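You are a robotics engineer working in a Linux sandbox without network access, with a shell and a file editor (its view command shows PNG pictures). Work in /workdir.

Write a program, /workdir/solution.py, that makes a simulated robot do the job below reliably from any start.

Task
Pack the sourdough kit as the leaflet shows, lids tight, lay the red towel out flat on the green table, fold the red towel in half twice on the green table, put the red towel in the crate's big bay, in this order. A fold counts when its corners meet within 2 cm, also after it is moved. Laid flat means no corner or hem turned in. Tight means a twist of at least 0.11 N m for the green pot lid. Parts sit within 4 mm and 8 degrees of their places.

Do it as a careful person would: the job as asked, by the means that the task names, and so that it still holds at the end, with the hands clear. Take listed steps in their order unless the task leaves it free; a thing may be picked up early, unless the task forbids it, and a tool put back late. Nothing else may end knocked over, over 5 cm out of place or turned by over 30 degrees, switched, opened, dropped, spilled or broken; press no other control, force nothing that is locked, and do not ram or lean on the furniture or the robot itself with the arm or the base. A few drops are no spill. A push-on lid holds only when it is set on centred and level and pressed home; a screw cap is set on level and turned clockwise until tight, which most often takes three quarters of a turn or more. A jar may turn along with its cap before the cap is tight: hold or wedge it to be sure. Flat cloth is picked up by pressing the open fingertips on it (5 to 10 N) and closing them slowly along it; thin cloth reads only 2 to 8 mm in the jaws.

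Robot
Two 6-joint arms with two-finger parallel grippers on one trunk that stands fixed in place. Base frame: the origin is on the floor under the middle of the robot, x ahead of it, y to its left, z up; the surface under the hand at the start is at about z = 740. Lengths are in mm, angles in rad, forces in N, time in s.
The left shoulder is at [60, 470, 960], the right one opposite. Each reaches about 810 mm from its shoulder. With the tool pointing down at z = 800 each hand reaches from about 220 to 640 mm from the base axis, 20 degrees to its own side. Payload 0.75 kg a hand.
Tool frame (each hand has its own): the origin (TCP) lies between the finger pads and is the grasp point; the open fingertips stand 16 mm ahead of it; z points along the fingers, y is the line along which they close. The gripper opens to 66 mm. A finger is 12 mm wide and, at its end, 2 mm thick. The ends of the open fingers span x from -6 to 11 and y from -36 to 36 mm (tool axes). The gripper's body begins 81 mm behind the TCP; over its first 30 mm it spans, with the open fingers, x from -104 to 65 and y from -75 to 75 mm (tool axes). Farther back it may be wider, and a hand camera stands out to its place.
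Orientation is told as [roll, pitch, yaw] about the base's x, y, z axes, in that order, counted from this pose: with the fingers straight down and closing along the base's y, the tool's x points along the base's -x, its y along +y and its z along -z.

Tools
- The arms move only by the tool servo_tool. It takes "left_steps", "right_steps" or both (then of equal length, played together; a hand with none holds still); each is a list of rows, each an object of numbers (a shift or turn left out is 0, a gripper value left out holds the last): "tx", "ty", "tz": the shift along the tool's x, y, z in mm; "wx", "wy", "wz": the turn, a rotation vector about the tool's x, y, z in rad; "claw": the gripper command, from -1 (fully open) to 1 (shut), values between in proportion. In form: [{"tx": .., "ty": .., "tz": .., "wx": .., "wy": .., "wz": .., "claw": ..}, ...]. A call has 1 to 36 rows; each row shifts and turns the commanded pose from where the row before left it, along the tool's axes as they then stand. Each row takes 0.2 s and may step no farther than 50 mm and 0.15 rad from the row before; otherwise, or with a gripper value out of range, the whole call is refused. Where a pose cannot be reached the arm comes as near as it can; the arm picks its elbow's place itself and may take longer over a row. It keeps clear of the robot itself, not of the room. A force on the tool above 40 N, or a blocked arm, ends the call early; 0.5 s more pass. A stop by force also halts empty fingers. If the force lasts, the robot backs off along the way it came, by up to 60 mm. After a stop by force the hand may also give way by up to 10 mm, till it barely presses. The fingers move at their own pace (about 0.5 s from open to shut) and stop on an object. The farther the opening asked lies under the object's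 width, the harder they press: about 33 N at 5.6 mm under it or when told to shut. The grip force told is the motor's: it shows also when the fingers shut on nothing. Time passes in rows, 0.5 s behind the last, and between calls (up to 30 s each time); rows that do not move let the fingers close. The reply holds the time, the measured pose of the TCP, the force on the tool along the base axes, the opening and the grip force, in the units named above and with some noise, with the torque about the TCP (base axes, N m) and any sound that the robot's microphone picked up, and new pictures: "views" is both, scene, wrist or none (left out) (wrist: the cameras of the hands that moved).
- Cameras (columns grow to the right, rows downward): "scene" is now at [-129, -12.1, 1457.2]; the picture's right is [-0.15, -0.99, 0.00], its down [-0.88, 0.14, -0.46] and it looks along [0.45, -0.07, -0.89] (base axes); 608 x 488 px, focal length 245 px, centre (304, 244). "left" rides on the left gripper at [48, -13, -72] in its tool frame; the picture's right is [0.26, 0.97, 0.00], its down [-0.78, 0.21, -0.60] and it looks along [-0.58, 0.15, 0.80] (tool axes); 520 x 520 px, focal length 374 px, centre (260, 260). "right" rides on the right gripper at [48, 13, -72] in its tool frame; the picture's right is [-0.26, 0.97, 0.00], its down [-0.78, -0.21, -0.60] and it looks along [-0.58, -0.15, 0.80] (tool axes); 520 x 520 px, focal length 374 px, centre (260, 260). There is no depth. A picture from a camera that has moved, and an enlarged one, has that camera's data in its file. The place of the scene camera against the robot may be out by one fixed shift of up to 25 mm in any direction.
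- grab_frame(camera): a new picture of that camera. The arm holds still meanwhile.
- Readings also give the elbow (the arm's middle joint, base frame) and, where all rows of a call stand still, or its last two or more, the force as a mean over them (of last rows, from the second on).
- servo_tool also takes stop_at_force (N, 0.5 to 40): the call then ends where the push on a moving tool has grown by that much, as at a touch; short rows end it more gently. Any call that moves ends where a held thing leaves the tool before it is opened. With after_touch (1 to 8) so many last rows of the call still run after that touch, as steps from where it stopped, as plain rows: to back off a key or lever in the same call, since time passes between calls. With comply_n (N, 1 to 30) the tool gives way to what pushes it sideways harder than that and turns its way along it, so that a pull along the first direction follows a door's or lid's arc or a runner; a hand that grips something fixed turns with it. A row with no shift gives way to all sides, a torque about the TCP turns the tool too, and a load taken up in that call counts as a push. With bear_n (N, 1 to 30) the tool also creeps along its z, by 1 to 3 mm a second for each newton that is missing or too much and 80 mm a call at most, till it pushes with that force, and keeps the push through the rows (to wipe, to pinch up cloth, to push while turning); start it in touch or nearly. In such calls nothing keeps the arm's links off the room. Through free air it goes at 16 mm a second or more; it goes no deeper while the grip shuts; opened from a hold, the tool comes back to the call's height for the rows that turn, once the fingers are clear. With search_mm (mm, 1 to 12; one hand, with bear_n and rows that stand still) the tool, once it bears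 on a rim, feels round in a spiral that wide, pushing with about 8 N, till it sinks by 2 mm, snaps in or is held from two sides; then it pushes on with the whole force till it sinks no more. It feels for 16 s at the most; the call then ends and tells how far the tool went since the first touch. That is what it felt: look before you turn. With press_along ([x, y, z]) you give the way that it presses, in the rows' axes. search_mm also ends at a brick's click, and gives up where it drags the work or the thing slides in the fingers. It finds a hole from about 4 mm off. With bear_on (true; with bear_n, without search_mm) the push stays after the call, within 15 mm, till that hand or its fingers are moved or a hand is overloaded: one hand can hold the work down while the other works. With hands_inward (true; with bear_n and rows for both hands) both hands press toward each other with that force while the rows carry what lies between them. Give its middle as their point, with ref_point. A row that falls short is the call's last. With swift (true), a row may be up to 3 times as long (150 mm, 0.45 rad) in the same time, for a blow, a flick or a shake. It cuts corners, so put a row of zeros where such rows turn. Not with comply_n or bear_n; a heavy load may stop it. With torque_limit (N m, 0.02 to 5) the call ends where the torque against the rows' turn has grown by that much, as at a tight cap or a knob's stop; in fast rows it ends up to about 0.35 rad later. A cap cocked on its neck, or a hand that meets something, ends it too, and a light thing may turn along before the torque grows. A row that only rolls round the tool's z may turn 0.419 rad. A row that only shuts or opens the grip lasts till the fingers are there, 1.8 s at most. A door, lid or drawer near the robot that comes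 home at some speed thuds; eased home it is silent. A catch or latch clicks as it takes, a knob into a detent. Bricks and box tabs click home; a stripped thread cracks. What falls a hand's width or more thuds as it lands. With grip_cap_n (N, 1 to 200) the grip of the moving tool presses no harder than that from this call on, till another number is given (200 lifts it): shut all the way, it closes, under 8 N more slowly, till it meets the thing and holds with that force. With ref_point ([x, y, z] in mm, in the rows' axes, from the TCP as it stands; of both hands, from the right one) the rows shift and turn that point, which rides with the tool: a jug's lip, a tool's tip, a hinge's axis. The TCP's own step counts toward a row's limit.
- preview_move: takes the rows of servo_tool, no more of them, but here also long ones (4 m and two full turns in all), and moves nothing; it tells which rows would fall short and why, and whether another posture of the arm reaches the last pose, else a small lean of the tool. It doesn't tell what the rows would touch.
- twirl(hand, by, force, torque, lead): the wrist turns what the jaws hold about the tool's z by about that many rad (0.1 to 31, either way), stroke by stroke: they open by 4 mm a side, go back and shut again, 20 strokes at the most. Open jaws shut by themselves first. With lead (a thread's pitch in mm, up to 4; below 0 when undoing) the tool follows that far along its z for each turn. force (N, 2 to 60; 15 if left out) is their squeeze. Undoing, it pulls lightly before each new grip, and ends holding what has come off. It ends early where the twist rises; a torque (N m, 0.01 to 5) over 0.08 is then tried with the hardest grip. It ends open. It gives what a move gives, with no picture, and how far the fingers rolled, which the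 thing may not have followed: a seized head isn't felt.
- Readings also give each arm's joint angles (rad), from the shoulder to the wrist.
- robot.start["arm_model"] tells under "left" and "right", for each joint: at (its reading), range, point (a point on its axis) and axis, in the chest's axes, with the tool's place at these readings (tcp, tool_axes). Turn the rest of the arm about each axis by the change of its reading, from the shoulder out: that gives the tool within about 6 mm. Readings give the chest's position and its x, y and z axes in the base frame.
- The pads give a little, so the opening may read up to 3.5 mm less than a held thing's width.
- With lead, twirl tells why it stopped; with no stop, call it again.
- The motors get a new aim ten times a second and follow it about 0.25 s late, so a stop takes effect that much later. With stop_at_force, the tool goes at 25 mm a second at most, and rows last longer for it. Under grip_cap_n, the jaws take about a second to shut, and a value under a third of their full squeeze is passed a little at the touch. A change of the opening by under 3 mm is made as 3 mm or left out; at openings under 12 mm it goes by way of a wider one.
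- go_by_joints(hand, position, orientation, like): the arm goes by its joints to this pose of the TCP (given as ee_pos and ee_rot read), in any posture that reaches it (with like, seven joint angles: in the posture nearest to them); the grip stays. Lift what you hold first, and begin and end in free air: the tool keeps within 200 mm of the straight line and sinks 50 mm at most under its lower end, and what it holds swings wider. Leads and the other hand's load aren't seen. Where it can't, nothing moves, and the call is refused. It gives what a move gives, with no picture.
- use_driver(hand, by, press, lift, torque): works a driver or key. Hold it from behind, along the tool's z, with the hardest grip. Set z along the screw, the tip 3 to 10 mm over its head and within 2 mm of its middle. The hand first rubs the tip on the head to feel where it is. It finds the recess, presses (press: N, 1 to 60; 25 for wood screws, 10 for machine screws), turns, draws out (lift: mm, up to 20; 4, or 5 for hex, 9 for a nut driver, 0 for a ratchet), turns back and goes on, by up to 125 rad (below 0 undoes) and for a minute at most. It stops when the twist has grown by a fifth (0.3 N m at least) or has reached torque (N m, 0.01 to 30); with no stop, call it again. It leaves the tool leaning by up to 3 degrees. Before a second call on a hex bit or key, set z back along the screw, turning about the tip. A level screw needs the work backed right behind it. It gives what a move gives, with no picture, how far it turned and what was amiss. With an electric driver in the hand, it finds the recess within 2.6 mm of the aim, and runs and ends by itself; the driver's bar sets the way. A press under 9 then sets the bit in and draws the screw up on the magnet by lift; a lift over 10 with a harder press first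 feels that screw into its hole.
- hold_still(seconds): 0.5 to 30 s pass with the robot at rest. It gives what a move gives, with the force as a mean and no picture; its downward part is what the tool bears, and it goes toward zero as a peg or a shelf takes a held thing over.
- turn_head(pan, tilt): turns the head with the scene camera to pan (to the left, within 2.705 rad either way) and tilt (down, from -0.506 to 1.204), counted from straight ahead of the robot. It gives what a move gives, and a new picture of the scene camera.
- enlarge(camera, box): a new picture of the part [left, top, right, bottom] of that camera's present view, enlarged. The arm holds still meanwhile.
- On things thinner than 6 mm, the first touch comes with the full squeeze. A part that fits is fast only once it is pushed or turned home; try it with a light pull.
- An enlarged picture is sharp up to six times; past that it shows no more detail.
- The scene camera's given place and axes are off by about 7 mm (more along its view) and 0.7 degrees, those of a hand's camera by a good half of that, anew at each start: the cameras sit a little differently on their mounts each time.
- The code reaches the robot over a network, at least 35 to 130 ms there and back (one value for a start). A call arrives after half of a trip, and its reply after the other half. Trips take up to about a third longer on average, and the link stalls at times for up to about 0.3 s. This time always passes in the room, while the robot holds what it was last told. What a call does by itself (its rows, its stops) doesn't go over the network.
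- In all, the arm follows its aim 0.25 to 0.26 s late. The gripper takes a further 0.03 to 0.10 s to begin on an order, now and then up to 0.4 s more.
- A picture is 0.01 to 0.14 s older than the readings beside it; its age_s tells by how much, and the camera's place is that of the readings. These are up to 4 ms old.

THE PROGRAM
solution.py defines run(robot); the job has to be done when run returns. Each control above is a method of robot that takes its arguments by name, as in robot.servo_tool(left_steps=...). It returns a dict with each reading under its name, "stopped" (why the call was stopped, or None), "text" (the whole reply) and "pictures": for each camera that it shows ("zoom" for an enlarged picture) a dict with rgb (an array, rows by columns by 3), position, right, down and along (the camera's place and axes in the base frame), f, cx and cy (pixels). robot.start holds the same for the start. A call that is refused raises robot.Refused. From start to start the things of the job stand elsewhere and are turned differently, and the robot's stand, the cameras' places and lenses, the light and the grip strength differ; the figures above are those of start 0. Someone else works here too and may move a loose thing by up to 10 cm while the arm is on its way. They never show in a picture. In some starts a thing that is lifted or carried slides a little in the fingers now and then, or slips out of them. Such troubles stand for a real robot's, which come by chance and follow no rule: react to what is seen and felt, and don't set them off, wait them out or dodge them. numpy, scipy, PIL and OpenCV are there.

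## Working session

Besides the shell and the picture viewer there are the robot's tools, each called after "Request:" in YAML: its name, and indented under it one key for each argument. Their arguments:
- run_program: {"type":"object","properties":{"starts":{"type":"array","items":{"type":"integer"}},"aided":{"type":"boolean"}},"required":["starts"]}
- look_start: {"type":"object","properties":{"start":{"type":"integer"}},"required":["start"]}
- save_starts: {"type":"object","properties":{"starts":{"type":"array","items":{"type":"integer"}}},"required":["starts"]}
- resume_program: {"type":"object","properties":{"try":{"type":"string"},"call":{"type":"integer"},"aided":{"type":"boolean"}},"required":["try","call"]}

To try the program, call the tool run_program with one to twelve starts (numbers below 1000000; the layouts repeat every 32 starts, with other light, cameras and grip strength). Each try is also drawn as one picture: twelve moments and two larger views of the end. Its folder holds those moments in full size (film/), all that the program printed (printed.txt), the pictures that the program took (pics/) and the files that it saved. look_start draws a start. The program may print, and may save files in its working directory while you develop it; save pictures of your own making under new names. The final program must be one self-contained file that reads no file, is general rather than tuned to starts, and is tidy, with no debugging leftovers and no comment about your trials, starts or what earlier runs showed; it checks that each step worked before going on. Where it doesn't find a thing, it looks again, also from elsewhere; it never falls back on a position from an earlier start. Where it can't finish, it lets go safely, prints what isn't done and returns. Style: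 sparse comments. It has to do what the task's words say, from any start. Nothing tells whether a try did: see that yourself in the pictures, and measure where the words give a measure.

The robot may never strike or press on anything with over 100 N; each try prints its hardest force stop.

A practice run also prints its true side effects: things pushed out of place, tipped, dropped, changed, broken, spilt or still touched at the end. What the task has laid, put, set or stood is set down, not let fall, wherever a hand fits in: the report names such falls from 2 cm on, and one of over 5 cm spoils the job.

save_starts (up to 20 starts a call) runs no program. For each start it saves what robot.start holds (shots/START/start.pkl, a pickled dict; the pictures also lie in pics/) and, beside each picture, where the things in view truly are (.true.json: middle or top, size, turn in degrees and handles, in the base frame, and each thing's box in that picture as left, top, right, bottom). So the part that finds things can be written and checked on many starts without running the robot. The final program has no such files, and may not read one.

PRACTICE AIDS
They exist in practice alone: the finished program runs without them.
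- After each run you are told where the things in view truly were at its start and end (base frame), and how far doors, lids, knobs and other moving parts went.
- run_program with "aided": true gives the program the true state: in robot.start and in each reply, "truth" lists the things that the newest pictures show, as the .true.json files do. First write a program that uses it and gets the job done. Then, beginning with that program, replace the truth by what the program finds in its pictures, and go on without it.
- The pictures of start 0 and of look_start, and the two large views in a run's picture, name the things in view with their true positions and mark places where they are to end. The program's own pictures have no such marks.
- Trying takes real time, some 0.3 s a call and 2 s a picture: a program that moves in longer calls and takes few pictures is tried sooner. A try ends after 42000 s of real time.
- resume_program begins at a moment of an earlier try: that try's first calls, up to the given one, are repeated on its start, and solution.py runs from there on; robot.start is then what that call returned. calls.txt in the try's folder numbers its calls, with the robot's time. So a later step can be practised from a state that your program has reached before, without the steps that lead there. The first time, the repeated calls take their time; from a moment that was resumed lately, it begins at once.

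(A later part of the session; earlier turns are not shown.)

Request:
run_program:
  starts: [0,2,6,12]
  aided: true

```text
start 0: the program ran to its end; ended at 430 s after 335 calls; force stops 3, the hardest at 51 N; side effects: none; picture: runs/013_start0/film.png
truly, at the start (base frame, mm): sourdough kit crate middle [567.0, -420.0, 758.0], turned -146.0 degrees; starter pot middle [504.0, 285.0, 771.0], turned 110.0 degrees; flour pot middle [333.0, 466.0, 768.0], turned -43.0 degrees; seed pot middle [601.0, 205.0, 765.0], turned 9.0 degrees; salt pot middle [330.0, 351.0, 762.0], turned -121.0 degrees; round flour brush middle [403.0, 417.0, 768.0], turned -93.0 degrees; small bowl scraper middle [411.0, 307.0, 776.0], turned -72.0 degrees; green pot lid middle [308.0, 278.0, 747.0], turned 84.0 degrees; yellow pot lid middle [496.0, 99.0, 747.0], turned 173.0 degrees; purple pot lid middle [533.0, 443.0, 747.0], turned -25.0 degrees; blue pot lid middle [357.0, 114.0, 747.0], turned 46.0 degrees; red towel middle [414.0, -28.0, 757.0], its own corners [[471.0, 8.0, 741.0], [531.0, -96.0, 743.0], [353.0, -21.0, 748.0], [348.0, 95.0, 752.0]], 26% lying open; green table top [600.0, -70.0, 740.0], turned -90.0 degrees; crate's big bay top [601.0, -472.0, 745.0], turned -146.0 degrees; scraper rest middle [411.0, 307.0, 749.0], turned -72.0 degrees
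truly, at the end (base frame, mm): sourdough kit crate middle [567.0, -432.0, 758.0], turned -146.0 degrees; starter pot middle [540.0, -255.0, 776.0], turned 34.0 degrees; flour pot middle [333.0, 466.0, 768.0], turned -43.0 degrees; seed pot middle [601.0, 205.0, 765.0], turned 9.0 degrees; salt pot middle [423.0, 85.0, 762.0], turned -150.0 degrees; round flour brush middle [403.0, 417.0, 768.0], turned -93.0 degrees; small bowl scraper middle [514.0, -356.0, 775.0], turned -146.0 degrees; green pot lid middle [540.0, -255.0, 808.0], turned -27.0 degrees; yellow pot lid middle [496.0, 99.0, 747.0], turned 173.0 degrees; purple pot lid middle [533.0, 443.0, 747.0], turned -25.0 degrees; blue pot lid middle [436.0, -401.0, 770.0], turned -25.0 degrees; red towel middle [414.0, -26.0, 756.0], its own corners [[471.0, 8.0, 741.0], [532.0, -95.0, 743.0], [353.0, -20.0, 741.0], [349.0, 97.0, 750.0]], 26% lying open; green table top [600.0, -70.0, 740.0], turned -90.0 degrees; crate's big bay top [602.0, -484.0, 745.0], turned -146.0 degrees; scraper rest middle [409.0, 306.0, 749.0], turned -72.0 degrees

start 2: the program ran to its end; ended at 681 s after 572 calls; force stops 0; side effects: none; picture: runs/013_start2/film.png
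truly, at the start (base frame, mm): sourdough kit crate middle [601.0, -340.0, 758.0], turned -119.0 degrees; starter pot middle [514.0, 232.0, 771.0], turned 154.0 degrees; flour pot middle [348.0, 358.0, 768.0], turned -118.0 degrees; seed pot middle [606.0, 85.0, 765.0], turned -117.0 degrees; salt pot middle [610.0, 405.0, 762.0], turned -74.0 degrees; round flour brush middle [424.0, 236.0, 768.0], turned 0.0 degrees; small bowl scraper middle [533.0, 440.0, 776.0], turned -112.0 degrees; green pot lid middle [604.0, 278.0, 747.0], turned 161.0 degrees; yellow pot lid middle [488.0, 95.0, 747.0], turned -158.0 degrees; purple pot lid middle [507.0, 334.0, 747.0], turned -180.0 degrees; blue pot lid middle [320.0, 178.0, 747.0], turned -120.0 degrees; red towel middle [410.0, -37.0, 758.0], its own corners [[470.0, 22.0, 741.0], [540.0, -83.0, 752.0], [350.0, -58.0, 741.0], [351.0, 77.0, 741.0]], 29% lying open; green table top [600.0, -20.0, 740.0], turned -90.0 degrees; crate's big bay top [656.0, -370.0, 745.0], turned -119.0 degrees; scraper rest middle [533.0, 440.0, 749.0], turned -112.0 degrees
truly, at the end (base frame, mm): sourdough kit crate middle [600.0, -342.0, 758.0], turned -119.0 degrees; starter pot middle [496.0, -196.0, 776.0], turned 80.0 degrees; flour pot middle [348.0, 358.0, 768.0], turned -118.0 degrees; seed pot middle [606.0, 85.0, 765.0], turned -117.0 degrees; salt pot middle [481.0, -364.0, 767.0], turned -117.0 degrees; round flour brush middle [424.0, 236.0, 768.0], turned 0.0 degrees; small bowl scraper middle [519.0, -298.0, 775.0], turned 61.0 degrees; green pot lid middle [492.0, 183.0, 747.0], turned -167.0 degrees; yellow pot lid middle [488.0, 95.0, 747.0], turned -158.0 degrees; purple pot lid middle [507.0, 334.0, 747.0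], turned -180.0 degrees; blue pot lid middle [481.0, -364.0, 786.0], turned -120.0 degrees; red towel middle [410.0, -37.0, 758.0], its own corners [[470.0, 22.0, 741.0], [540.0, -83.0, 752.0], [350.0, -58.0, 741.0], [351.0, 77.0, 741.0]], 29% lying open; green table top [600.0, -20.0, 740.0], turned -90.0 degrees; crate's big bay top [654.0, -372.0, 745.0], turned -119.0 degrees; scraper rest middle [529.0, 442.0, 749.0], turned -113.0 degrees

start 6: the program ran to its end; ended at 265 s after 199 calls; force stops 0; side effects: none; picture: runs/013_start6/film.png
truly, at the start (base frame, mm): sourdough kit crate middle [605.0, -438.0, 758.0], turned -94.0 degrees; starter pot middle [589.0, 24.0, 771.0], turned 26.0 degrees; flour pot middle [647.0, 241.0, 768.0], turned 140.0 degrees; seed pot middle [354.0, 149.0, 765.0], turned -134.0 degrees; salt pot middle [629.0, -165.0, 762.0], turned 86.0 degrees; round flour brush middle [582.0, 107.0, 768.0], turned -3.0 degrees; small bowl scraper middle [394.0, 300.0, 776.0], turned -69.0 degrees; green pot lid middle [635.0, 358.0, 747.0], turned 20.0 degrees; yellow pot lid middle [507.0, 366.0, 747.0], turned 88.0 degrees; purple pot lid middle [353.0, 400.0, 747.0], turned 120.0 degrees; blue pot lid middle [487.0, 67.0, 747.0], turned 38.0 degrees; red towel middle [413.0, -109.0, 756.0], its own corners [[455.0, -69.0, 741.0], [544.0, -143.0, 752.0], [350.0, -121.0, 741.0], [319.0, -6.0, 741.0]], 28% lying open; green table top [600.0, -120.0, 740.0], turned -90.0 degrees; crate's big bay top [667.0, -442.0, 745.0], turned -94.0 degrees
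truly, at the end (base frame, mm): sourdough kit crate middle [601.0, -441.0, 758.0], turned -93.0 degrees; starter pot middle [443.0, -355.0, 776.0], turned -88.0 degrees; flour pot middle [647.0, 241.0, 768.0], turned 140.0 degrees; seed pot middle [354.0, 149.0, 765.0], turned -134.0 degrees; salt pot middle [630.0, -164.0, 762.0], turned 86.0 degrees; round flour brush middle [582.0, 107.0, 768.0], turned -3.0 degrees; small bowl scraper middle [507.0, -436.0, 775.0], turned -93.0 degrees; green pot lid middle [443.0, -355.0, 808.0], turned -21.0 degrees; yellow pot lid middle [507.0, 366.0, 747.0], turned 88.0 degrees; purple pot lid middle [353.0, 400.0, 747.0], turned 120.0 degrees; blue pot lid middle [475.0, 155.0, 747.0], turned 43.0 degrees; red towel middle [413.0, -109.0, 756.0], its own corners [[455.0, -69.0, 741.0], [544.0, -143.0, 752.0], [350.0, -121.0, 741.0], [319.0, -6.0, 741.0]], 28% lying open; green table top [600.0, -120.0, 740.0], turned -90.0 degrees; crate's big bay top [663.0, -444.0, 745.0], turned -93.0 degrees; scraper rest middle [394.0, 300.0, 749.0], turned -69.0 degrees

start 12: the program ran to its end; ended at 854 s after 814 calls; force stops 2, the hardest at 45 N; side effects: none; picture: runs/013_start12/film.png
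truly, at the start (base frame, mm): sourdough kit crate middle [555.0, -440.0, 758.0], turned -128.0 degrees; starter pot middle [574.0, 159.0, 771.0], turned 53.0 degrees; flour pot middle [304.0, 194.0, 768.0], turned 16.0 degrees; seed pot middle [608.0, -154.0, 765.0], turned 57.0 degrees; salt pot middle [319.0, 86.0, 762.0], turned -25.0 degrees; round flour brush middle [492.0, -13.0, 768.0], turned 56.0 degrees; small bowl scraper middle [551.0, 275.0, 776.0], turned -101.0 degrees; green pot lid middle [657.0, 264.0, 747.0], turned 146.0 degrees; yellow pot lid middle [604.0, 394.0, 747.0], turned -170.0 degrees; purple pot lid middle [405.0, 38.0, 747.0], turned -60.0 degrees; blue pot lid middle [492.0, 187.0, 747.0], turned 136.0 degrees; red towel middle [430.0, -118.0, 759.0], its own corners [[481.0, -69.0, 741.0], [550.0, -166.0, 741.0], [351.0, -127.0, 741.0], [335.0, -5.0, 751.0]], 27% lying open; green table top [600.0, -120.0, 740.0], turned -90.0 degrees; crate's big bay top [604.0, -478.0, 745.0], turned -128.0 degrees; scraper rest middle [551.0, 275.0, 749.0], turned -101.0 degrees
truly, at the end (base frame, mm): sourdough kit crate middle [554.0, -441.0, 758.0], turned -128.0 degrees; starter pot middle [481.0, -276.0, 784.0], turned -6.0 degrees; flour pot middle [304.0, 194.0, 768.0], turned 16.0 degrees; seed pot middle [608.0, -154.0, 765.0], turned 57.0 degrees; salt pot middle [431.0, -445.0, 767.0], turned -76.0 degrees; round flour brush middle [492.0, -13.0, 768.0], turned 56.0 degrees; small bowl scraper middle [480.0, -385.0, 775.0], turned -128.0 degrees; green pot lid middle [469.0, 94.0, 747.0], turned 110.0 degrees; yellow pot lid middle [604.0, 394.0, 747.0], turned -170.0 degrees; purple pot lid middle [405.0, 38.0, 747.0],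 turned -60.0 degrees; blue pot lid middle [431.0, -445.0, 786.0], turned 68.0 degrees; red towel middle [430.0, -118.0, 759.0], its own corners [[481.0, -69.0, 741.0], [550.0, -166.0, 741.0], [351.0, -127.0, 741.0], [335.0, -5.0, 751.0]], 27% lying open; green table top [600.0, -120.0, 740.0], turned -90.0 degrees; crate's big bay top [603.0, -479.0, 745.0], turned -128.0 degrees
```

```bash
cd /workdir; ls runs | tail -5; cut -c1-260 runs/013_start0/out.txt | grep -v "lower\|find" | head -220
```

```text
012_start6
013_start0
013_start12
013_start2
013_start6
10 6s gauge [ 9.4 10.3  0. ]
12 12s   sight left [10.6 11.3 -0.8  2.9 -1.3  0.7] chi 2.1 held 0.00 {'scraper rest': 0.7, 'scraper': 0.8, 'brush': 0.9, 'green pot': 0.4, 'yellow pot': 0.5, 'purple pot': 0.5, 'blue pot': 0.5, 'green lid': 0.8, 'purple lid': 0.8, 'table': 0.6}
13 12s   sight right [12.8  7.   3.   1.6  2.9 -1.5] chi 4.1 held 0.00 {'crate': 1.0, 'table': 0.9}
15 18s   sight left [ 2.4 -1.8 -0.  -0.2  0.5 -0. ] chi 4.7 held 0.00 {'crate': 0.8, 'scraper rest': 0.9, 'scraper': 0.7, 'brush': 0.8, 'green pot': 0.4, 'purple pot': 0.5, 'blue pot': 0.5, 'yellow lid': 0.8, 'purple lid': 0.7, 'blue lid': 0.8, 'table': 0.5}
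16 18s   sight right [ 1.9  0.2 -0.2 -0.1  0.1  0.1] chi 1.9 held 0.00 {'crate': 0.9, 'table': 0.9}
18 22s   sight left [-1.2  0.9  0.2 -0.   0.1  0. ] chi 4.3 held 0.00 {'scraper rest': 0.7, 'scraper': 0.8, 'brush': 0.8, 'green pot': 0.5, 'purple pot': 0.6, 'yellow lid': 0.8, 'purple lid': 0.8, 'table': 0.2}
19 22s   sight right [ 0.4 -0.  -0.5  0.3  0.2  0.1] chi 3.4 held 0.00 {'crate': 0.9, 'table': 0.9}
21 27s   sight left [ 0.1 -0.5 -0.2  0.1 -0.   0.1] chi 1.5 held 0.00 {'scraper rest': 0.7, 'scraper': 0.8, 'brush': 0.9, 'green pot': 0.5, 'blue pot': 0.6, 'green lid': 0.9, 'purple lid': 0.8, 'table': 0.7}
22 27s   sight right [ 0.  -0.1  0.1  0.   0.1 -0. ] chi 0.2 held 0.00 {'crate': 1.0, 'green pot': 0.6, 'purple pot': 0.7, 'yellow lid': 0.4, 'table': 0.7}
22 27s draw 18 [ 565.3 -615.   777.7] [ -0.2 -15.    0. ] 100 0
25 34s   sight right [ 0.3  0.5  0.4  0.1 -0.1  0. ] chi 1.9 held 0.00 {'crate': 0.9, 'table': 0.6}
31 42s drawn [ 2.7  3.2 -2.2] 5.8 [-9.1, 7.0, 1.7]
42 50s   TRUE crate [567.0, -432.0, 758.0] tilt 0 yaw -146.0 est-true [ 1.6 -0.5 -0. ] tilt 0.0 yaw -145.7 {}
45 58s   sight left [ 0.9 -0.4  0.8  0.   0.2  0. ] chi 6.1 held 0.00 {'crate': 0.8, 'scraper rest': 0.8, 'scraper': 0.9, 'green pot': 0.6, 'green lid': 0.6, 'yellow lid': 0.7, 'blue lid': 0.8, 'table': 0.7}
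45 58s   TRUE scraper [411.0, 307.0, 776.0] tilt 0 yaw -72.0 est-true [ 1.1  1.3 -0. ] tilt 0.0 yaw 107.9 {}
49 62s taking scraper [-1.  -0.9 -0.5]
51 65s took scraper 2.9
51 65s   TRUE scraper [410.0, 306.0, 776.0] tilt 0 yaw -72.0 est-true [ 2.1  2.3 -0. ] tilt 0.0 yaw 107.9 {}
54 70s   blade 0.77 [-1.4 -0.   0.6 -0.  -0.2  0. ]
54 70s   TRUE scraper [380.0, -10.0, 856.0] tilt 0 yaw -89.0 est-true [ 1.4 -0.3  0.3] tilt 0.3 yaw 90.6 {}
58 80s handover [ 0.4  0.8 -0.8]
60 82s took scraper 2.9
60 82s   TRUE scraper [382.0, -10.0, 856.0] tilt 0 yaw -89.0 est-true [-0.8 -0.4  0.3] tilt 0.3 yaw 90.6 {}
63 85s   blade 0.76 [ 0.3 -0.1 -2.4  0.   0.2 -0. ]
63 85s   TRUE scraper [382.0, -9.0, 856.0] tilt 0 yaw -89.0 est-true [-1.5 -0.5  3. ] tilt 0.1 yaw 90.9 {}
66 94s   sight right [-0.3 -0.4 -0.2 -0.2  0.1 -0.1] chi 0.7 held 0.00 {'crate': 0.9, 'table': 0.3}
66 94s   TRUE scraper [512.0, -354.0, 819.0] tilt 0 yaw -146.0 est-true [ 3.5 -1.   3.2] tilt 0.3 yaw 34.5 {}
66 94s   TRUE crate [567.0, -432.0, 758.0] tilt 0 yaw -146.0 est-true [ 1.3 -2.3  0. ] tilt 0.0 yaw -145.8 {}
67 94s   blade 0.74 [ 3.6 -0.   2.2  0.  -0.2 -0. ]
67 94s   TRUE scraper [512.0, -354.0, 819.0] tilt 0 yaw -146.0 est-true [ 2.6 -1.7 -0.9] tilt 0.3 yaw 34.5 {}
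76 103s corner 0 -0.5
76 103s   SEAT scraper [-3.7 -2.9 19. ] tilt 9 yaw -147.0 z [759.0, 830.0] crate [567.0, -432.0] -146.0 F [-3.9, -0.8, 4.2]
82 108s slanted 0.1
82 108s   SEAT scraper [-3.7 -2.9  9. ] tilt 9 yaw -146.0 z [748.0, 820.0] crate [567.0, -432.0] -146.0 F [0.8, 1.8, 3.9]
83 109s   SEAT scraper [-0.7 -0.9  3. ] tilt 0 yaw -146.0 z [748.0, 808.0] crate [567.0, -432.0] -146.0 F [-0.6, -0.4, -0.9]
85 112s   SEAT scraper [-0.7 -0.9  0. ] tilt 0 yaw -146.0 z [745.0, 805.0] crate [567.0, -432.0] -146.0 F [-0.5, -1.0, -3.5]
92 116s hop green pot [515.  296.1 740. ] left lean 0 to [428.  88. 740.] cost 40
95 126s   sight left [ 0.1  0.3 -0.8  0.  -0.2  0. ] chi 7.1 held 0.00 {'green pot': 0.6, 'purple pot': 0.5}
95 126s   TRUE green pot [504.0, 285.0, 771.0] tilt 0 yaw 110.0 est-true [ 0.5  1.3 -0.3] tilt 0.0 yaw -0.0 {}
100 131s taking green pot [-0.3 -0.6 -1.1]
102 133s took green pot 50.8
102 133s   TRUE green pot [504.0, 285.0, 771.0] tilt 0 yaw 110.0 est-true [ 0.5  1.3 -0.3] tilt 0.0 yaw -0.0 {}
105 138s   hold green pot [ 1.5 -0.1 -0.8  0.5  0.7 -0. ]
105 138s   sight left [-0.2 -0.5 -0.1 -0.1 -0.  -0. ] chi 1.2 held 0.52 {'yellow lid': 0.7}
110 142s put green pot [0.6 0.1 1. ]
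112 145s   TRUE green pot [419.0, 77.0, 771.0] tilt 0 yaw 81.0 est-true [0.2 0.8 0.7] tilt 0.3 yaw -29.8 {}
112 145s hop green pot [428.8  88.  740. ] right lean 20 to None cost 14
116 156s   sight right [ 1.5  1.7  0.4  0.  -0.2 -0. ] chi 8.4 held 0.00 {'scraper rest': 0.1, 'green pot': 0.4, 'purple pot': 0.6, 'yellow lid': 0.9, 'purple lid': 0.8, 'blue lid': 0.8, 'table': 0.3}
116 156s   TRUE green pot [419.0, 77.0, 771.0] tilt 0 yaw 81.0 est-true [ 0.2  0.3 -0.3] tilt 0.0 yaw 0.0 {}
121 161s taking green pot [-0.7 -0.9 -6.3]
123 164s took green pot 50.8
123 164s   TRUE green pot [419.0, 77.0, 771.0] tilt 0 yaw 81.0 est-true [ 0.2  0.3 -0.3] tilt 0.0 yaw 0.0 {}
126 170s   hold green pot [-1.8 -0.  -1.9 -0.1 -1.5  0. ]
126 170s   sight right [ 0.1  0.1 -0.1  0.   0.   0. ] chi 0.3 held 0.27 {'crate': 0.9, 'scraper': 0.7, 'table': 0.8}
126 170s   TRUE green pot [540.0, -255.0, 821.0] tilt 1 yaw 40.0 est-true [ 0.1 -1.  -0.8] tilt 0.5 yaw -41.1 {}
126 170s   TRUE crate [567.0, -432.0, 758.0] tilt 0 yaw -146.0 est-true [ 0.7 -1.   0. ] tilt 0.0 yaw -145.8 {}
135 178s inserted green pot 0 16.8
135 178s   SEAT green pot [ 2.9  2.  18.2] tilt 1 yaw 40.0 z [762.0, 825.0] crate [567.0, -432.0] -146.0 F [-4.8, -1.5, 5.3]
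137 180s   hold green pot [ 3.  -0.6 -0.5 -0.   3.9 -0. ]
137 180s   sight right [ 0.1  0.1 -0.4  0.   0.   0. ] chi 1.3 held 0.22 {'crate': 0.9, 'scraper': 0.5, 'table': 0.8}
137 180s   TRUE green pot [545.0, -253.0, 819.0] tilt 1 yaw 40.0 est-true [ 0.4 -1.  -1.1] tilt 0.2 yaw -40.5 {}
137 180s   TRUE crate [567.0, -432.0, 758.0] tilt 0 yaw -146.0 est-true [ 0.8 -1.   0. ] tilt 0.0 yaw -145.8 {}
147 189s inserted green pot 1 15.6
147 189s   SEAT green pot [ 0.9 -0.  17.2] tilt 1 yaw 40.0 z [761.0, 824.0] crate [567.0, -432.0] -146.0 F [-7.8, -3.7, 11.9]
149 191s   hold green pot [ 5.4 -1.1 -1.4  0.4  6.1 -0. ]
149 191s   sight right [ 0.1  0.1 -0.1  0.   0.   0. ] chi 0.5 held 0.24 {'crate': 0.9, 'scraper': 0.7, 'table': 0.8}
149 191s   TRUE green pot [541.0, -256.0, 817.0] tilt 0 yaw 40.0 est-true [-0.2 -0.5 -1.1] tilt 0.3 yaw -40.6 {}
149 191s   TRUE crate [567.0, -432.0, 758.0] tilt 0 yaw -146.0 est-true [ 0.9 -0.9  0. ] tilt 0.0 yaw -145.8 {}
169 208s inserted green pot 2 -1.7
169 208s   SEAT green pot [ 1.9 -0.   0.2] tilt 0 yaw 40.0 z [745.0, 807.0] crate [567.0, -432.0] -146.0 F [-10.2, -4.6, 16.6]
171 211s   SEAT green pot [ 1.9 -0.   0.2] tilt 0 yaw 40.0 z [745.0, 807.0] crate [567.0, -432.0] -146.0 F [0.2, 1.2, -4.2]
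178 215s hop green lid [317.9 288.3 740. ] left lean 27 to [ 316. -136.  740.] cost 84
181 226s   sight left [ 1.   1.2 -0.7  0.  -0.   0.1] chi 7.2 held 0.00 {'scraper rest': 0.2, 'brush': 0.6, 'blue pot': 0.5, 'green lid': 0.7, 'purple lid': 0.9, 'table': 0.6}
181 226s   TRUE green lid [308.0, 278.0, 747.0] tilt 0 yaw 84.0 est-true [0.5 0.  0.3] tilt 0.0 yaw -0.0 {}
185 229s taking green lid [-0.1 -0.5  0.1]
187 232s took green lid 52.9
187 232s   TRUE green lid [308.0, 277.0, 748.0] tilt 0 yaw 84.0 est-true [ 0.5  1.  -0.7] tilt 0.0 yaw -0.0 {}
190 239s   hold green lid [-0.6 -0.  -0.8  0.5 -1.1 -0.1]
190 239s   sight left [-0.   0.3 -0.9  0.1 -0.   0. ] chi 1.8 held 0.41 {'crate': 0.9, 'scraper': 0.7, 'green pot': 0.6, 'table': 0.6}
195 244s put green lid [-0.2 -0.7  0.9]
197 246s   TRUE green lid [307.0, -147.0, 747.0] tilt 0 yaw 24.0 est-true [-0.6  0.1  1.1] tilt 0.5 yaw -60.0 {}
197 246s hop green lid [ 315.8 -136.7  740. ] right lean 0 to None cost 11
201 258s   sight right [-0.3 -0.3  0.4 -0.1  0.   0. ] chi 2.5 held 0.00 {'green lid': 0.7, 'blue lid': 0.3, 'table': 0.5}
201 258s   TRUE green lid [307.0, -147.0, 747.0] tilt 0 yaw 24.0 est-true [ 0.3 -1.3  0.2] tilt 0.0 yaw -0.0 {}
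206 262s taking green lid [0.4 1.  0.3]
208 264s took green lid 52.9
208 264s   TRUE green lid [306.0, -147.0, 748.0] tilt 0 yaw 24.0 est-true [ 1.3 -1.3 -0.8] tilt 0.0 yaw -0.0 {}
211 270s   hold green lid [-1.4 -0.1 -0.8  0.1 -1.2 -0. ]
211 270s   sight right [ 0.1 -0.1 -0.1  0.1 -0.  -0. ] chi 0.5 held 0.45 {'crate': 0.9, 'scraper': 0.7, 'green pot': 0.7, 'table': 0.8}
211 270s   TRUE green lid [542.0, -256.0, 839.0] tilt 1 yaw -20.0 est-true [ 1.2 -0.9 -0.3] tilt 1.2 yaw -41.3 {}
211 270s   TRUE crate [567.0, -432.0, 758.0] tilt 0 yaw -146.0 est-true [ 1.2 -0.6  0. ] tilt 0.0 yaw -146.0 {}
223 280s inserted green lid 0 4.7
223 280s   SEAT green lid [ 0.5 -0.1  4.8] tilt 1 yaw -20.0 z [801.0, 816.0] crate [567.0, -432.0] -146.0 F [0.9, 0.5, 13.7]
225 284s   turn 0.47 [ -8.   -0.5 -23.3] [8.5, 4.1, 28.2] 0.58 31 [(-37.0, 800.0, 0), (26.0, 745.0, 0)]
228 288s   SEAT green lid [-1.5 -4.1  6.8] tilt 4 yaw -27.0 z [800.0, 819.0] crate [567.0, -432.0] -146.0 F [1.7, 1.5, -3.9]
235 292s hop blue pot [340.7 362.6 740. ] left lean 0 to [428.  88. 740.] cost 44
239 305s   sight left [ 0.1  0.5 -0.1 -0.1  0.1  0.1] chi 3.0 held 0.00 {'scraper rest': 0.5, 'brush': 0.8, 'yellow pot': 0.3, 'purple pot': 0.7, 'blue pot': 0.7, 'purple lid': 0.8}
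239 305s   TRUE blue pot [330.0, 351.0, 762.0] tilt 0 yaw -121.0 est-true [ 1.   1.3 -0.3] tilt 0.0 yaw -0.0 {}
243 310s taking blue pot [-0.  -0.5 -1.1]
245 312s took blue pot 35.6
245 312s   TRUE blue pot [330.0, 351.0, 762.0] tilt 0 yaw -121.0 est-true [ 1.   1.3 -0.3] tilt 0.0 yaw -0.0 {}
248 317s   hold blue pot [-1.4 -0.2  0.7  1.   1.2 -0. ]
248 317s   sight left [0. 0. 0. 0. 0. 0.] chi 0.0 held 0.48 {}
254 322s put blue pot [ 0.4 -0.6 -1. ]
256 325s   TRUE blue pot [418.0, 76.0, 762.0] tilt 0 yaw -151.0 est-true [ 1.   1.1 -1.2] tilt 0.1 yaw -29.9 {}
256 325s hop blue pot [428.4  87.4 740. ] right lean 20 to None cost 19
262 339s   sight right [ 0.2  0.3 -0.   0.  -0.   0. ] chi 0.8 held 0.00 {'purple pot': 0.6, 'blue pot': 0.4, 'yellow lid': 0.8, 'purple lid': 0.8, 'blue lid': 0.8, 'table': 0.3}
262 339s TROUBLE the blue pot cannot be reached
273 350s hop blue lid [367.2 123.8 740. ] right lean 20 to [ 396. -168.  740.] cost 45
278 364s   sight right [ 0.4  0.6 -0.5 -0.  -0.   0. ] chi 3.4 held 0.00 {'scraper rest': 0.3, 'purple pot': 0.6, 'blue pot': 0.7, 'purple lid': 0.8, 'blue lid': 0.8, 'table': 0.3}
278 364s   TRUE blue lid [358.0, 114.0, 747.0] tilt 0 yaw 46.0 est-true [ 0.8 -0.2  0.3] tilt 0.0 yaw 0.0 {}
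283 369s taking blue lid [ 0.5  0.2 -1. ]
285 372s took blue lid 38.2
285 372s   TRUE blue lid [357.0, 114.0, 748.0] tilt 0 yaw 46.0 est-true [ 1.8 -0.2 -0.7] tilt 0.0 yaw 0.0 {}
289 379s   hold blue lid [-0.1  0.1 -0.4  0.1 -0.4 -0. ]
289 379s   sight right [ 0.  -0.  -0.  -0.   0.1  0. ] chi 1.3 held 0.90 {'crate': 0.6, 'table': 0.6}
294 384s put blue lid [3.8 2.5 0.3]
296 387s   TRUE blue lid [389.0, -176.0, 747.0] tilt 0 yaw 16.0 est-true [1.3 0.2 0.6] tilt 1.2 yaw -30.4 {}
296 387s hop blue lid [ 399.9 -165.4  740. ] right lean 0 to None cost 0
299 391s   sight right [-0.  -0.   0.3  0.  -0.  -0. ] chi 0.7 held 0.00 {'yellow lid': 0.0, 'blue lid': 0.9}
299 391s   TRUE blue lid [389.0, -176.0, 747.0] tilt 0 yaw 16.0 est-true [ 1.2 -0.1  0.2] tilt 0.0 yaw 0.0 {}
304 396s taking blue lid [ 0.7 -0.  -0.4]
306 399s took blue lid 38.2
306 399s   TRUE blue lid [389.0, -176.0, 748.0] tilt 0 yaw 16.0 est-true [ 1.2 -0.1 -0.8] tilt 0.0 yaw 0.0 {}
309 404s   hold blue lid [-0.6  0.  -0.6  0.1  0.2 -0. ]
309 404s   sight right [ 0.  -0.  -0.1  0.  -0.   0. ] chi 0.2 held 0.89 {'crate': 0.8, 'scraper': 0.5, 'table': 0.2}
309 404s   TRUE blue lid [448.0, -397.0, 830.0] tilt 0 yaw -25.0 est-true [ 0.9 -0.4  0.1] tilt 0.3 yaw -41.1 {}
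309 404s   TRUE crate [567.0, -432.0, 758.0] tilt 0 yaw -146.0 est-true [ 1.2 -0.9  0. ] tilt 0.0 yaw -145.9 {}
320 414s inserted blue lid 0 -2.5
320 414s   SEAT blue lid [-1.1  0.1 -2.2] tilt 1 yaw -25.0 z [775.0, 791.0] crate [567.0, -432.0] -146.0 F [0.0, 0.2, 2.9]
321 416s   press 8 [-15.8  -4.9 -12.2] [-1.3, 1.4, 9.2] dq [ -6.2 -29.5 -25.6  56.8 -31.5 -73.8] tau [ 0.6 -3.3 -1.4  0.2  0.1  0. ]
322 417s   press 14 [-16.2  -5.  -13.3] [6.1, -0.2, 24.5] dq [  0.   -7.3  -6.3  52.3 -22.7 -63.5] tau [ -0.5 -10.4  -7.5  -0.3  -1.3   0. ]
323 419s   ! servo_tool {'stopped': 'stopped in row 4 (right hand): the force on the tool passed its limit at 43 N (the readings are from after the stop); the commanded pose is now the measured one', 'stops so far': '1, the hardest at 43 N', 'stopped in row 4 
323 419s   press 20 [-18.7  -5.  -14.2] [-2.7, -0.1, 4.4] dq [0. 0. 0. 0. 0. 0.] tau [ 0.2 -1.2  0.3  0.1  0.5  0. ]
324 420s   ! servo_tool {'stopped': 'stopped in row 3 (right hand): the force on the tool passed its limit at 44 N (the readings are from after the stop); the commanded pose is now the measured one', 'stops so far': '2, the hardest at 44 N', 'stopped in row 3 
324 420s   press 26 [-18.8  -5.1 -14. ] [-2.9, -1.5, 6.6] dq [0. 0. 0. 0. 0. 0.] tau [-0.4 -1.9  0.  -0.1  0.6  0. ]
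325 421s   ! servo_tool {'stopped': 'stopped in row 3 (right hand): the force on the tool passed its limit at 51 N (the readings are from after the stop); the commanded pose is now the measured one', 'stops so far': '3, the hardest at 51 N', 'stopped in row 3 
325 421s   press 32 [-18.9  -5.1 -14. ] [-3.2, -1.2, 4.5] dq [0. 0. 0. 0. 0. 0.] tau [-0.2 -1.1  0.6 -0.1  0.7  0. ]
325 421s   SEAT blue lid [-19.1  -4.9 -14.2] tilt 1 yaw -25.0 z [763.0, 778.0] crate [567.0, -432.0] -146.0 F [-3.2, -1.2, 4.5]
326 423s   ! servo_tool {'stops so far': '3, the hardest at 51 N'}
327 424s   ! servo_tool {'stops so far': '3, the hardest at 51 N'}
328 426s   ! servo_tool {'stops so far': '3, the hardest at 51 N'}
328 426s   SEAT blue lid [-13.1  -3.9 -15.2] tilt 0 yaw -25.0 z [763.0, 778.0] crate [567.0, -432.0] -146.0 F [-0.6, -0.6, -3.5]
329 429s   ! servo_tool {'stops so far': '3, the hardest at 51 N'}
```

View /workdir/runs/013_start0/film.png

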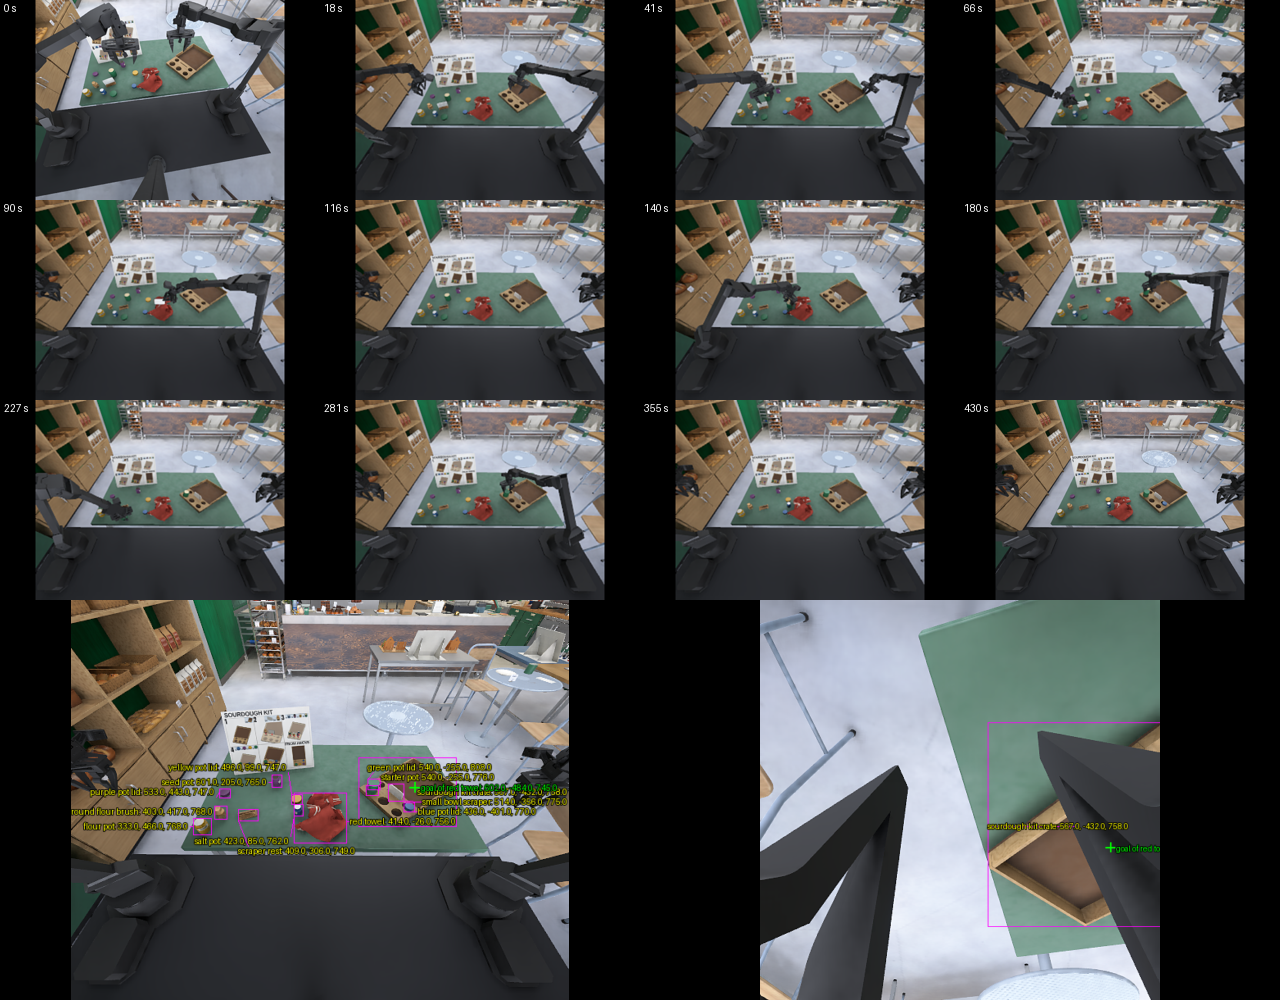

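```bash
cd /workdir; for s in 2 6; do echo == $s; cut -c1-230 runs/013_start$s/out.txt | grep -v "lower\|find\|sight\|TRUE\|stops so far" | head -110; done
```

```text
== 2
10 6s gauge [-1.6 -1.4 -0. ]
29 35s taking scraper [-1.   2.   0.2]
31 38s took scraper 2.9
35 48s   blade 0.78 [-2.6 -0.1 -0.1 -0.  -0.2  0. ]
39 56s handover [-0.4 -1.4 -0.6]
41 58s took scraper 2.9
44 61s   blade 0.78 [ 0.9  0.  -0.7  0.  -0.1 -0. ]
48 68s   blade 0.77 [ 2.1  0.   0.8  0.   0.  -0. ]
55 75s corner 0 0.4
55 75s   SEAT scraper [-0.9 -4.5 20. ] tilt 9 yaw 60.0 z [759.0, 830.0] crate [601.0, -340.0] -119.0 F [-3.2, -0.4, 4.1]
62 81s slanted -0.7
62 81s   SEAT scraper [-2.9 -2.5  7. ] tilt 8 yaw 61.0 z [746.0, 817.0] crate [601.0, -341.0] -119.0 F [-0.7, 5.0, 5.9]
63 82s   SEAT scraper [-0.9 -1.5  1. ] tilt 1 yaw 61.0 z [746.0, 807.0] crate [601.0, -341.0] -119.0 F [-0.3, -1.2, 1.2]
65 85s   SEAT scraper [-0.9 -1.5  0. ] tilt 0 yaw 61.0 z [745.0, 805.0] crate [601.0, -341.0] -119.0 F [1.4, 0.8, -4.8]
72 89s hop green pot [514.9 231.1 740. ] left lean 0 to [300.  88. 740.] cost 32
79 103s taking green pot [-0.6 -0.7  0.4]
81 105s took green pot 51.0
84 111s   hold green pot [-1.7 -0.3 -1.5  0.7  0.4 -0. ]
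89 116s put green pot [ 0.1 -1.8 -0.7]
91 119s hop green pot [300.3  85.8 740. ] right lean 10 to None cost 7
99 134s taking green pot [-1.3 -2.5 -2. ]
101 136s took green pot 50.8
104 142s   hold green pot [-3.4 -0.2  2.3  0.3 -2.6 -0. ]
118 154s inserted green pot 0 0.5
118 154s   SEAT green pot [-1.1 -0.3  0.2] tilt 0 yaw 80.0 z [745.0, 807.0] crate [600.0, -342.0] -119.0 F [-3.5, -3.7, 9.7]
120 157s   SEAT green pot [-1.1 -0.3  0.2] tilt 0 yaw 80.0 z [745.0, 807.0] crate [600.0, -342.0] -119.0 F [0.2, 0.2, -4.3]
127 161s hop green lid [603.6 277.1 740. ] left lean 0 to [396. 104. 740.] cost 228
135 175s taking green lid [ 0.9 -0.8 -0.3]
137 178s took green lid 51.6
140 183s   hold green lid [-1.7  0.1 -2.5 -0.9 -0.6  0. ]
145 188s put green lid [ 1.4 -1.7 -0.2]
147 190s hop green lid [397.4 102.3 740. ] left lean 0 to [396. 136. 740.] cost 226
154 199s taking green lid [-2.1  1.7 -2.2]
156 202s took green lid 51.9
159 204s   hold green lid [ 1.2 -0.1 -0.2  1.   0.8 -0. ]
162 207s put green lid [ 0.6 -2.3  5.4]
164 210s hop green lid [396.6 133.7 740. ] left lean 0 to [492. 184. 740.] cost 225
171 218s taking green lid [ 0.5 -0.  -0.7]
173 221s took green lid 52.8
176 224s   hold green lid [ 0.6  0.2 -0.1 -0.2  0.1  0. ]
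181 229s put green lid [ 2.2 -1.9 -0.5]
183 231s hop green lid [494.2 182.1 740. ] left lean 0 to [396. 104. 740.] cost 225
190 239s taking green lid [-1.7 -0.  -2.6]
192 241s took green lid 52.2
195 245s   hold green lid [-0.1  0.   0.7 -0.6 -0.3 -0. ]
200 249s put green lid [ 1.6 -1.8 -0.4]
202 252s hop green lid [397.6 102.1 740. ] left lean 0 to [396. 136. 740.] cost 226
209 260s taking green lid [-2.6  2.3 -2.7]
211 262s took green lid 51.9
214 265s   hold green lid [ 0.1 -0.   0.2 -0.1  0.5 -0. ]
220 270s put green lid [ 0.7 -0.5 -0.3]
222 273s hop green lid [396.7 135.5 740. ] left lean 0 to [396. 104. 740.] cost 225
229 282s taking green lid [-2.6  1.5 -2.1]
231 285s took green lid 51.9
234 289s   hold green lid [ 0.7  0.1  0.9 -1.6 -0.8 -0. ]
240 294s put green lid [ 1.9 -1.8 -1. ]
242 297s hop green lid [397.8 102.2 740. ] left lean 0 to [396. 136. 740.] cost 226
249 308s taking green lid [0.8 0.7 0.5]
251 310s took green lid 52.8
254 313s   hold green lid [ 0.1  0.1 -0.5  0.6  0.   0. ]
260 318s put green lid [ 1.3 -1.1 -0.2]
262 320s hop green lid [397.3 134.9 740. ] left lean 0 to [396. 104. 740.] cost 225
269 329s taking green lid [-0.6  0.   0.1]
271 331s took green lid 52.8
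274 334s   hold green lid [-0.2  0.2  0.  -0.3  0.4  0. ]
280 339s put green lid [ 0.7 -0.9 -1.2]
282 342s hop green lid [396.7 103.1 740. ] left lean 0 to [396. 136. 740.] cost 226
290 352s taking green lid [-1.1  0.4 -1.9]
292 354s took green lid 52.2
295 357s   hold green lid [ 0.2  0.1  0.1 -0.7  0.7  0. ]
298 360s put green lid [ 1.  -1.7  5.9]
300 362s hop green lid [397.  134.2 740. ] left lean 0 to [396. 104. 740.] cost 225
307 371s taking green lid [-1.2 -0.4 -0.5]
309 374s took green lid 52.2
312 377s   hold green lid [0.3 0.1 0.4 0.  0.2 0. ]
317 382s put green lid [ 1.6  0.7 -0.5]
319 384s hop green lid [397.6 104.7 740. ] left lean 0 to [396. 136. 740.] cost 225
326 393s taking green lid [-2.1  1.  -1.2]
328 396s took green lid 52.2
331 399s   hold green lid [-0.2  0.1  0.1  0.8  0.4  0. ]
337 404s put green lid [ 0.1 -0.6 -0.1]
339 407s hop green lid [396.1 135.5 740. ] left lean 0 to [396. 104. 740.] cost 225
346 416s taking green lid [-1.   0.2 -0.6]
348 418s took green lid 51.6
351 422s   hold green lid [ 0.7  0.1 -1.4  0.2  1.  -0. ]
356 426s put green lid [-0.5  0.9 -0.4]
358 429s hop green lid [395.5 104.9 740. ] left lean 0 to [396. 136. 740.] cost 226
365 438s taking green lid [-0.3  1.4 -0.2]
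367 441s took green lid 52.2
370 444s   hold green lid [ 0.7  0.2 -0.5  0.4  0.5 -0. ]
376 449s put green lid [ 0.6 -0.3 -0.3]
378 452s hop green lid [396.6 135.7 740. ] left lean 0 to [396. 104. 740.] cost 225
385 461s taking green lid [-0.1 -0.4 -0.1]
387 463s took green lid 52.2
390 466s   hold green lid [-0.1  0.2  0.  -0.3  0.2  0. ]
395 470s put green lid [ 0.1 -1.2 -0.3]
397 473s hop green lid [396.1 102.8 740. ] left lean 0 to [396. 136. 740.] cost 226
405 481s taking green lid [ 0.6 -0.9 -0.1]
407 483s took green lid 52.2
410 486s   hold green lid [-0.9  0.  -0.6 -0.7  0.1  0. ]
415 490s put green lid [ 2.1  0.1 -0.3]
417 493s hop green lid [398.1 136.1 740. ] left lean 0 to [492. 184. 740.] cost 225
424 502s taking green lid [-0.6  0.6 -0.8]
426 505s took green lid 51.9
429 508s   hold green lid [-0.6 -0.2 -0.6  0.1 -0.  -0. ]
435 513s put green lid [ 2.5 -0.5 -0.6]
437 516s hop green lid [494.5 183.6 740. ] left lean 0 to [396. 104. 740.] cost 225
445 525s taking green lid [-3.2  1.  -3.2]
447 527s took green lid 51.3
448 529s TROUBLE no room to set the green lid down
== 6
10 5s gauge [13.  -1.9 -0. ]
29 37s taking scraper [-0.5 -0.6 -0.6]
31 39s took scraper 3.0
34 44s   blade 0.72 [ 0.3  0.  -2.1 -0.   0.1  0. ]
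38 53s handover [ 0.8 -0.8  0.2]
40 56s took scraper 3.0
43 59s   blade 0.72 [-0.7 -0.1 -2.   0.1  0.  -0. ]
47 67s   blade 0.67 [ 0.1 -0.   0.4  0.  -0.7 -0. ]
55 75s corner 0 0.6
55 75s   SEAT scraper [ 0.8 -0.7 20. ] tilt 9 yaw -94.0 z [759.0, 831.0] crate [605.0, -438.0] -94.0 F [-3.1, -0.1, 2.8]
60 79s slanted -1.2
60 79s   SEAT scraper [-1.2 -2.7  7. ] tilt 9 yaw -94.0 z [746.0, 818.0] crate [605.0, -438.0] -94.0 F [-4.9, 4.9, 4.2]
61 81s   SEAT scraper [-1.2  1.3  1. ] tilt 1 yaw -94.0 z [746.0, 806.0] crate [605.0, -438.0] -94.0 F [7.0, -2.3, -0.2]
63 84s   SEAT scraper [-1.2  2.3  0. ] tilt 0 yaw -94.0 z [745.0, 805.0] crate [605.0, -438.0] -94.0 F [4.1, -1.8, -4.3]
70 89s hop green pot [604.5  21.5 740. ] right lean 46 to None cost 46
78 106s taking green pot [-0.9 -1.4  0.3]
80 108s took green pot 51.2
83 116s   hold green pot [ 1.  -3.4  3.9  2.5  5.8 -0.8]
98 130s inserted green pot 0 0.9
98 130s   SEAT green pot [-0.9  0.9  0.2] tilt 1 yaw -86.0 z [745.0, 807.0] crate [605.0, -438.0] -94.0 F [-8.9, -5.4, 14.3]
100 133s   SEAT green pot [-0.9  0.9  0.2] tilt 0 yaw -86.0 z [745.0, 807.0] crate [605.0, -438.0] -94.0 F [1.5, 1.4, -4.2]
107 138s hop green lid [650.4 357.  740. ] left lean 0 to [332.  40. 740.] cost 40
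114 151s taking green lid [-0.1 -0.1 -1. ]
116 154s took green lid 52.2
119 160s   hold green lid [ 0.4  0.1 -1.6 -0.6 -1.1 -0. ]
123 164s put green lid [ 0.4 -1.9  1. ]
125 168s hop green lid [332.4  38.1 740. ] right lean 0 to None cost 11
133 184s taking green lid [-0.7 -1.2 -1.4]
135 187s took green lid 51.6
138 193s   hold green lid [ 1.1 -0.1  0.1  0.2 -2.8  0.1]
149 203s inserted green lid 0 3.6
149 203s   SEAT green lid [-0.7  0.2  4.8] tilt 0 yaw -17.0 z [801.0, 816.0] crate [604.0, -438.0] -94.0 F [-2.5, -1.8, 17.4]
151 206s   turn 0.77 [ -7.7   1.4 -20.7] [9.2, 3.6, 20.4] 0.54 31 [(-35.0, 801.0, 0), (-102.0, 745.0, 0)]
154 210s   SEAT green lid [-3.7 -7.8  6.8] tilt 4 yaw -21.0 z [800.0, 820.0] crate [601.0, -441.0] -93.0 F [-1.0, 0.9, -4.5]
161 214s hop blue pot [ 644.4 -167.7  740. ] right lean 20 to None cost 19
170 229s taking blue pot [-0.9 -0.6 -3.9]
172 231s took blue pot 35.6
173 233s TROUBLE the seat of the blue pot cannot be reached
184 243s hop blue lid [501.1  65.4 740. ] left lean 0 to [332.  40. 740.] cost 27
188 254s TROUBLE the blue lid is no longer where it was
```

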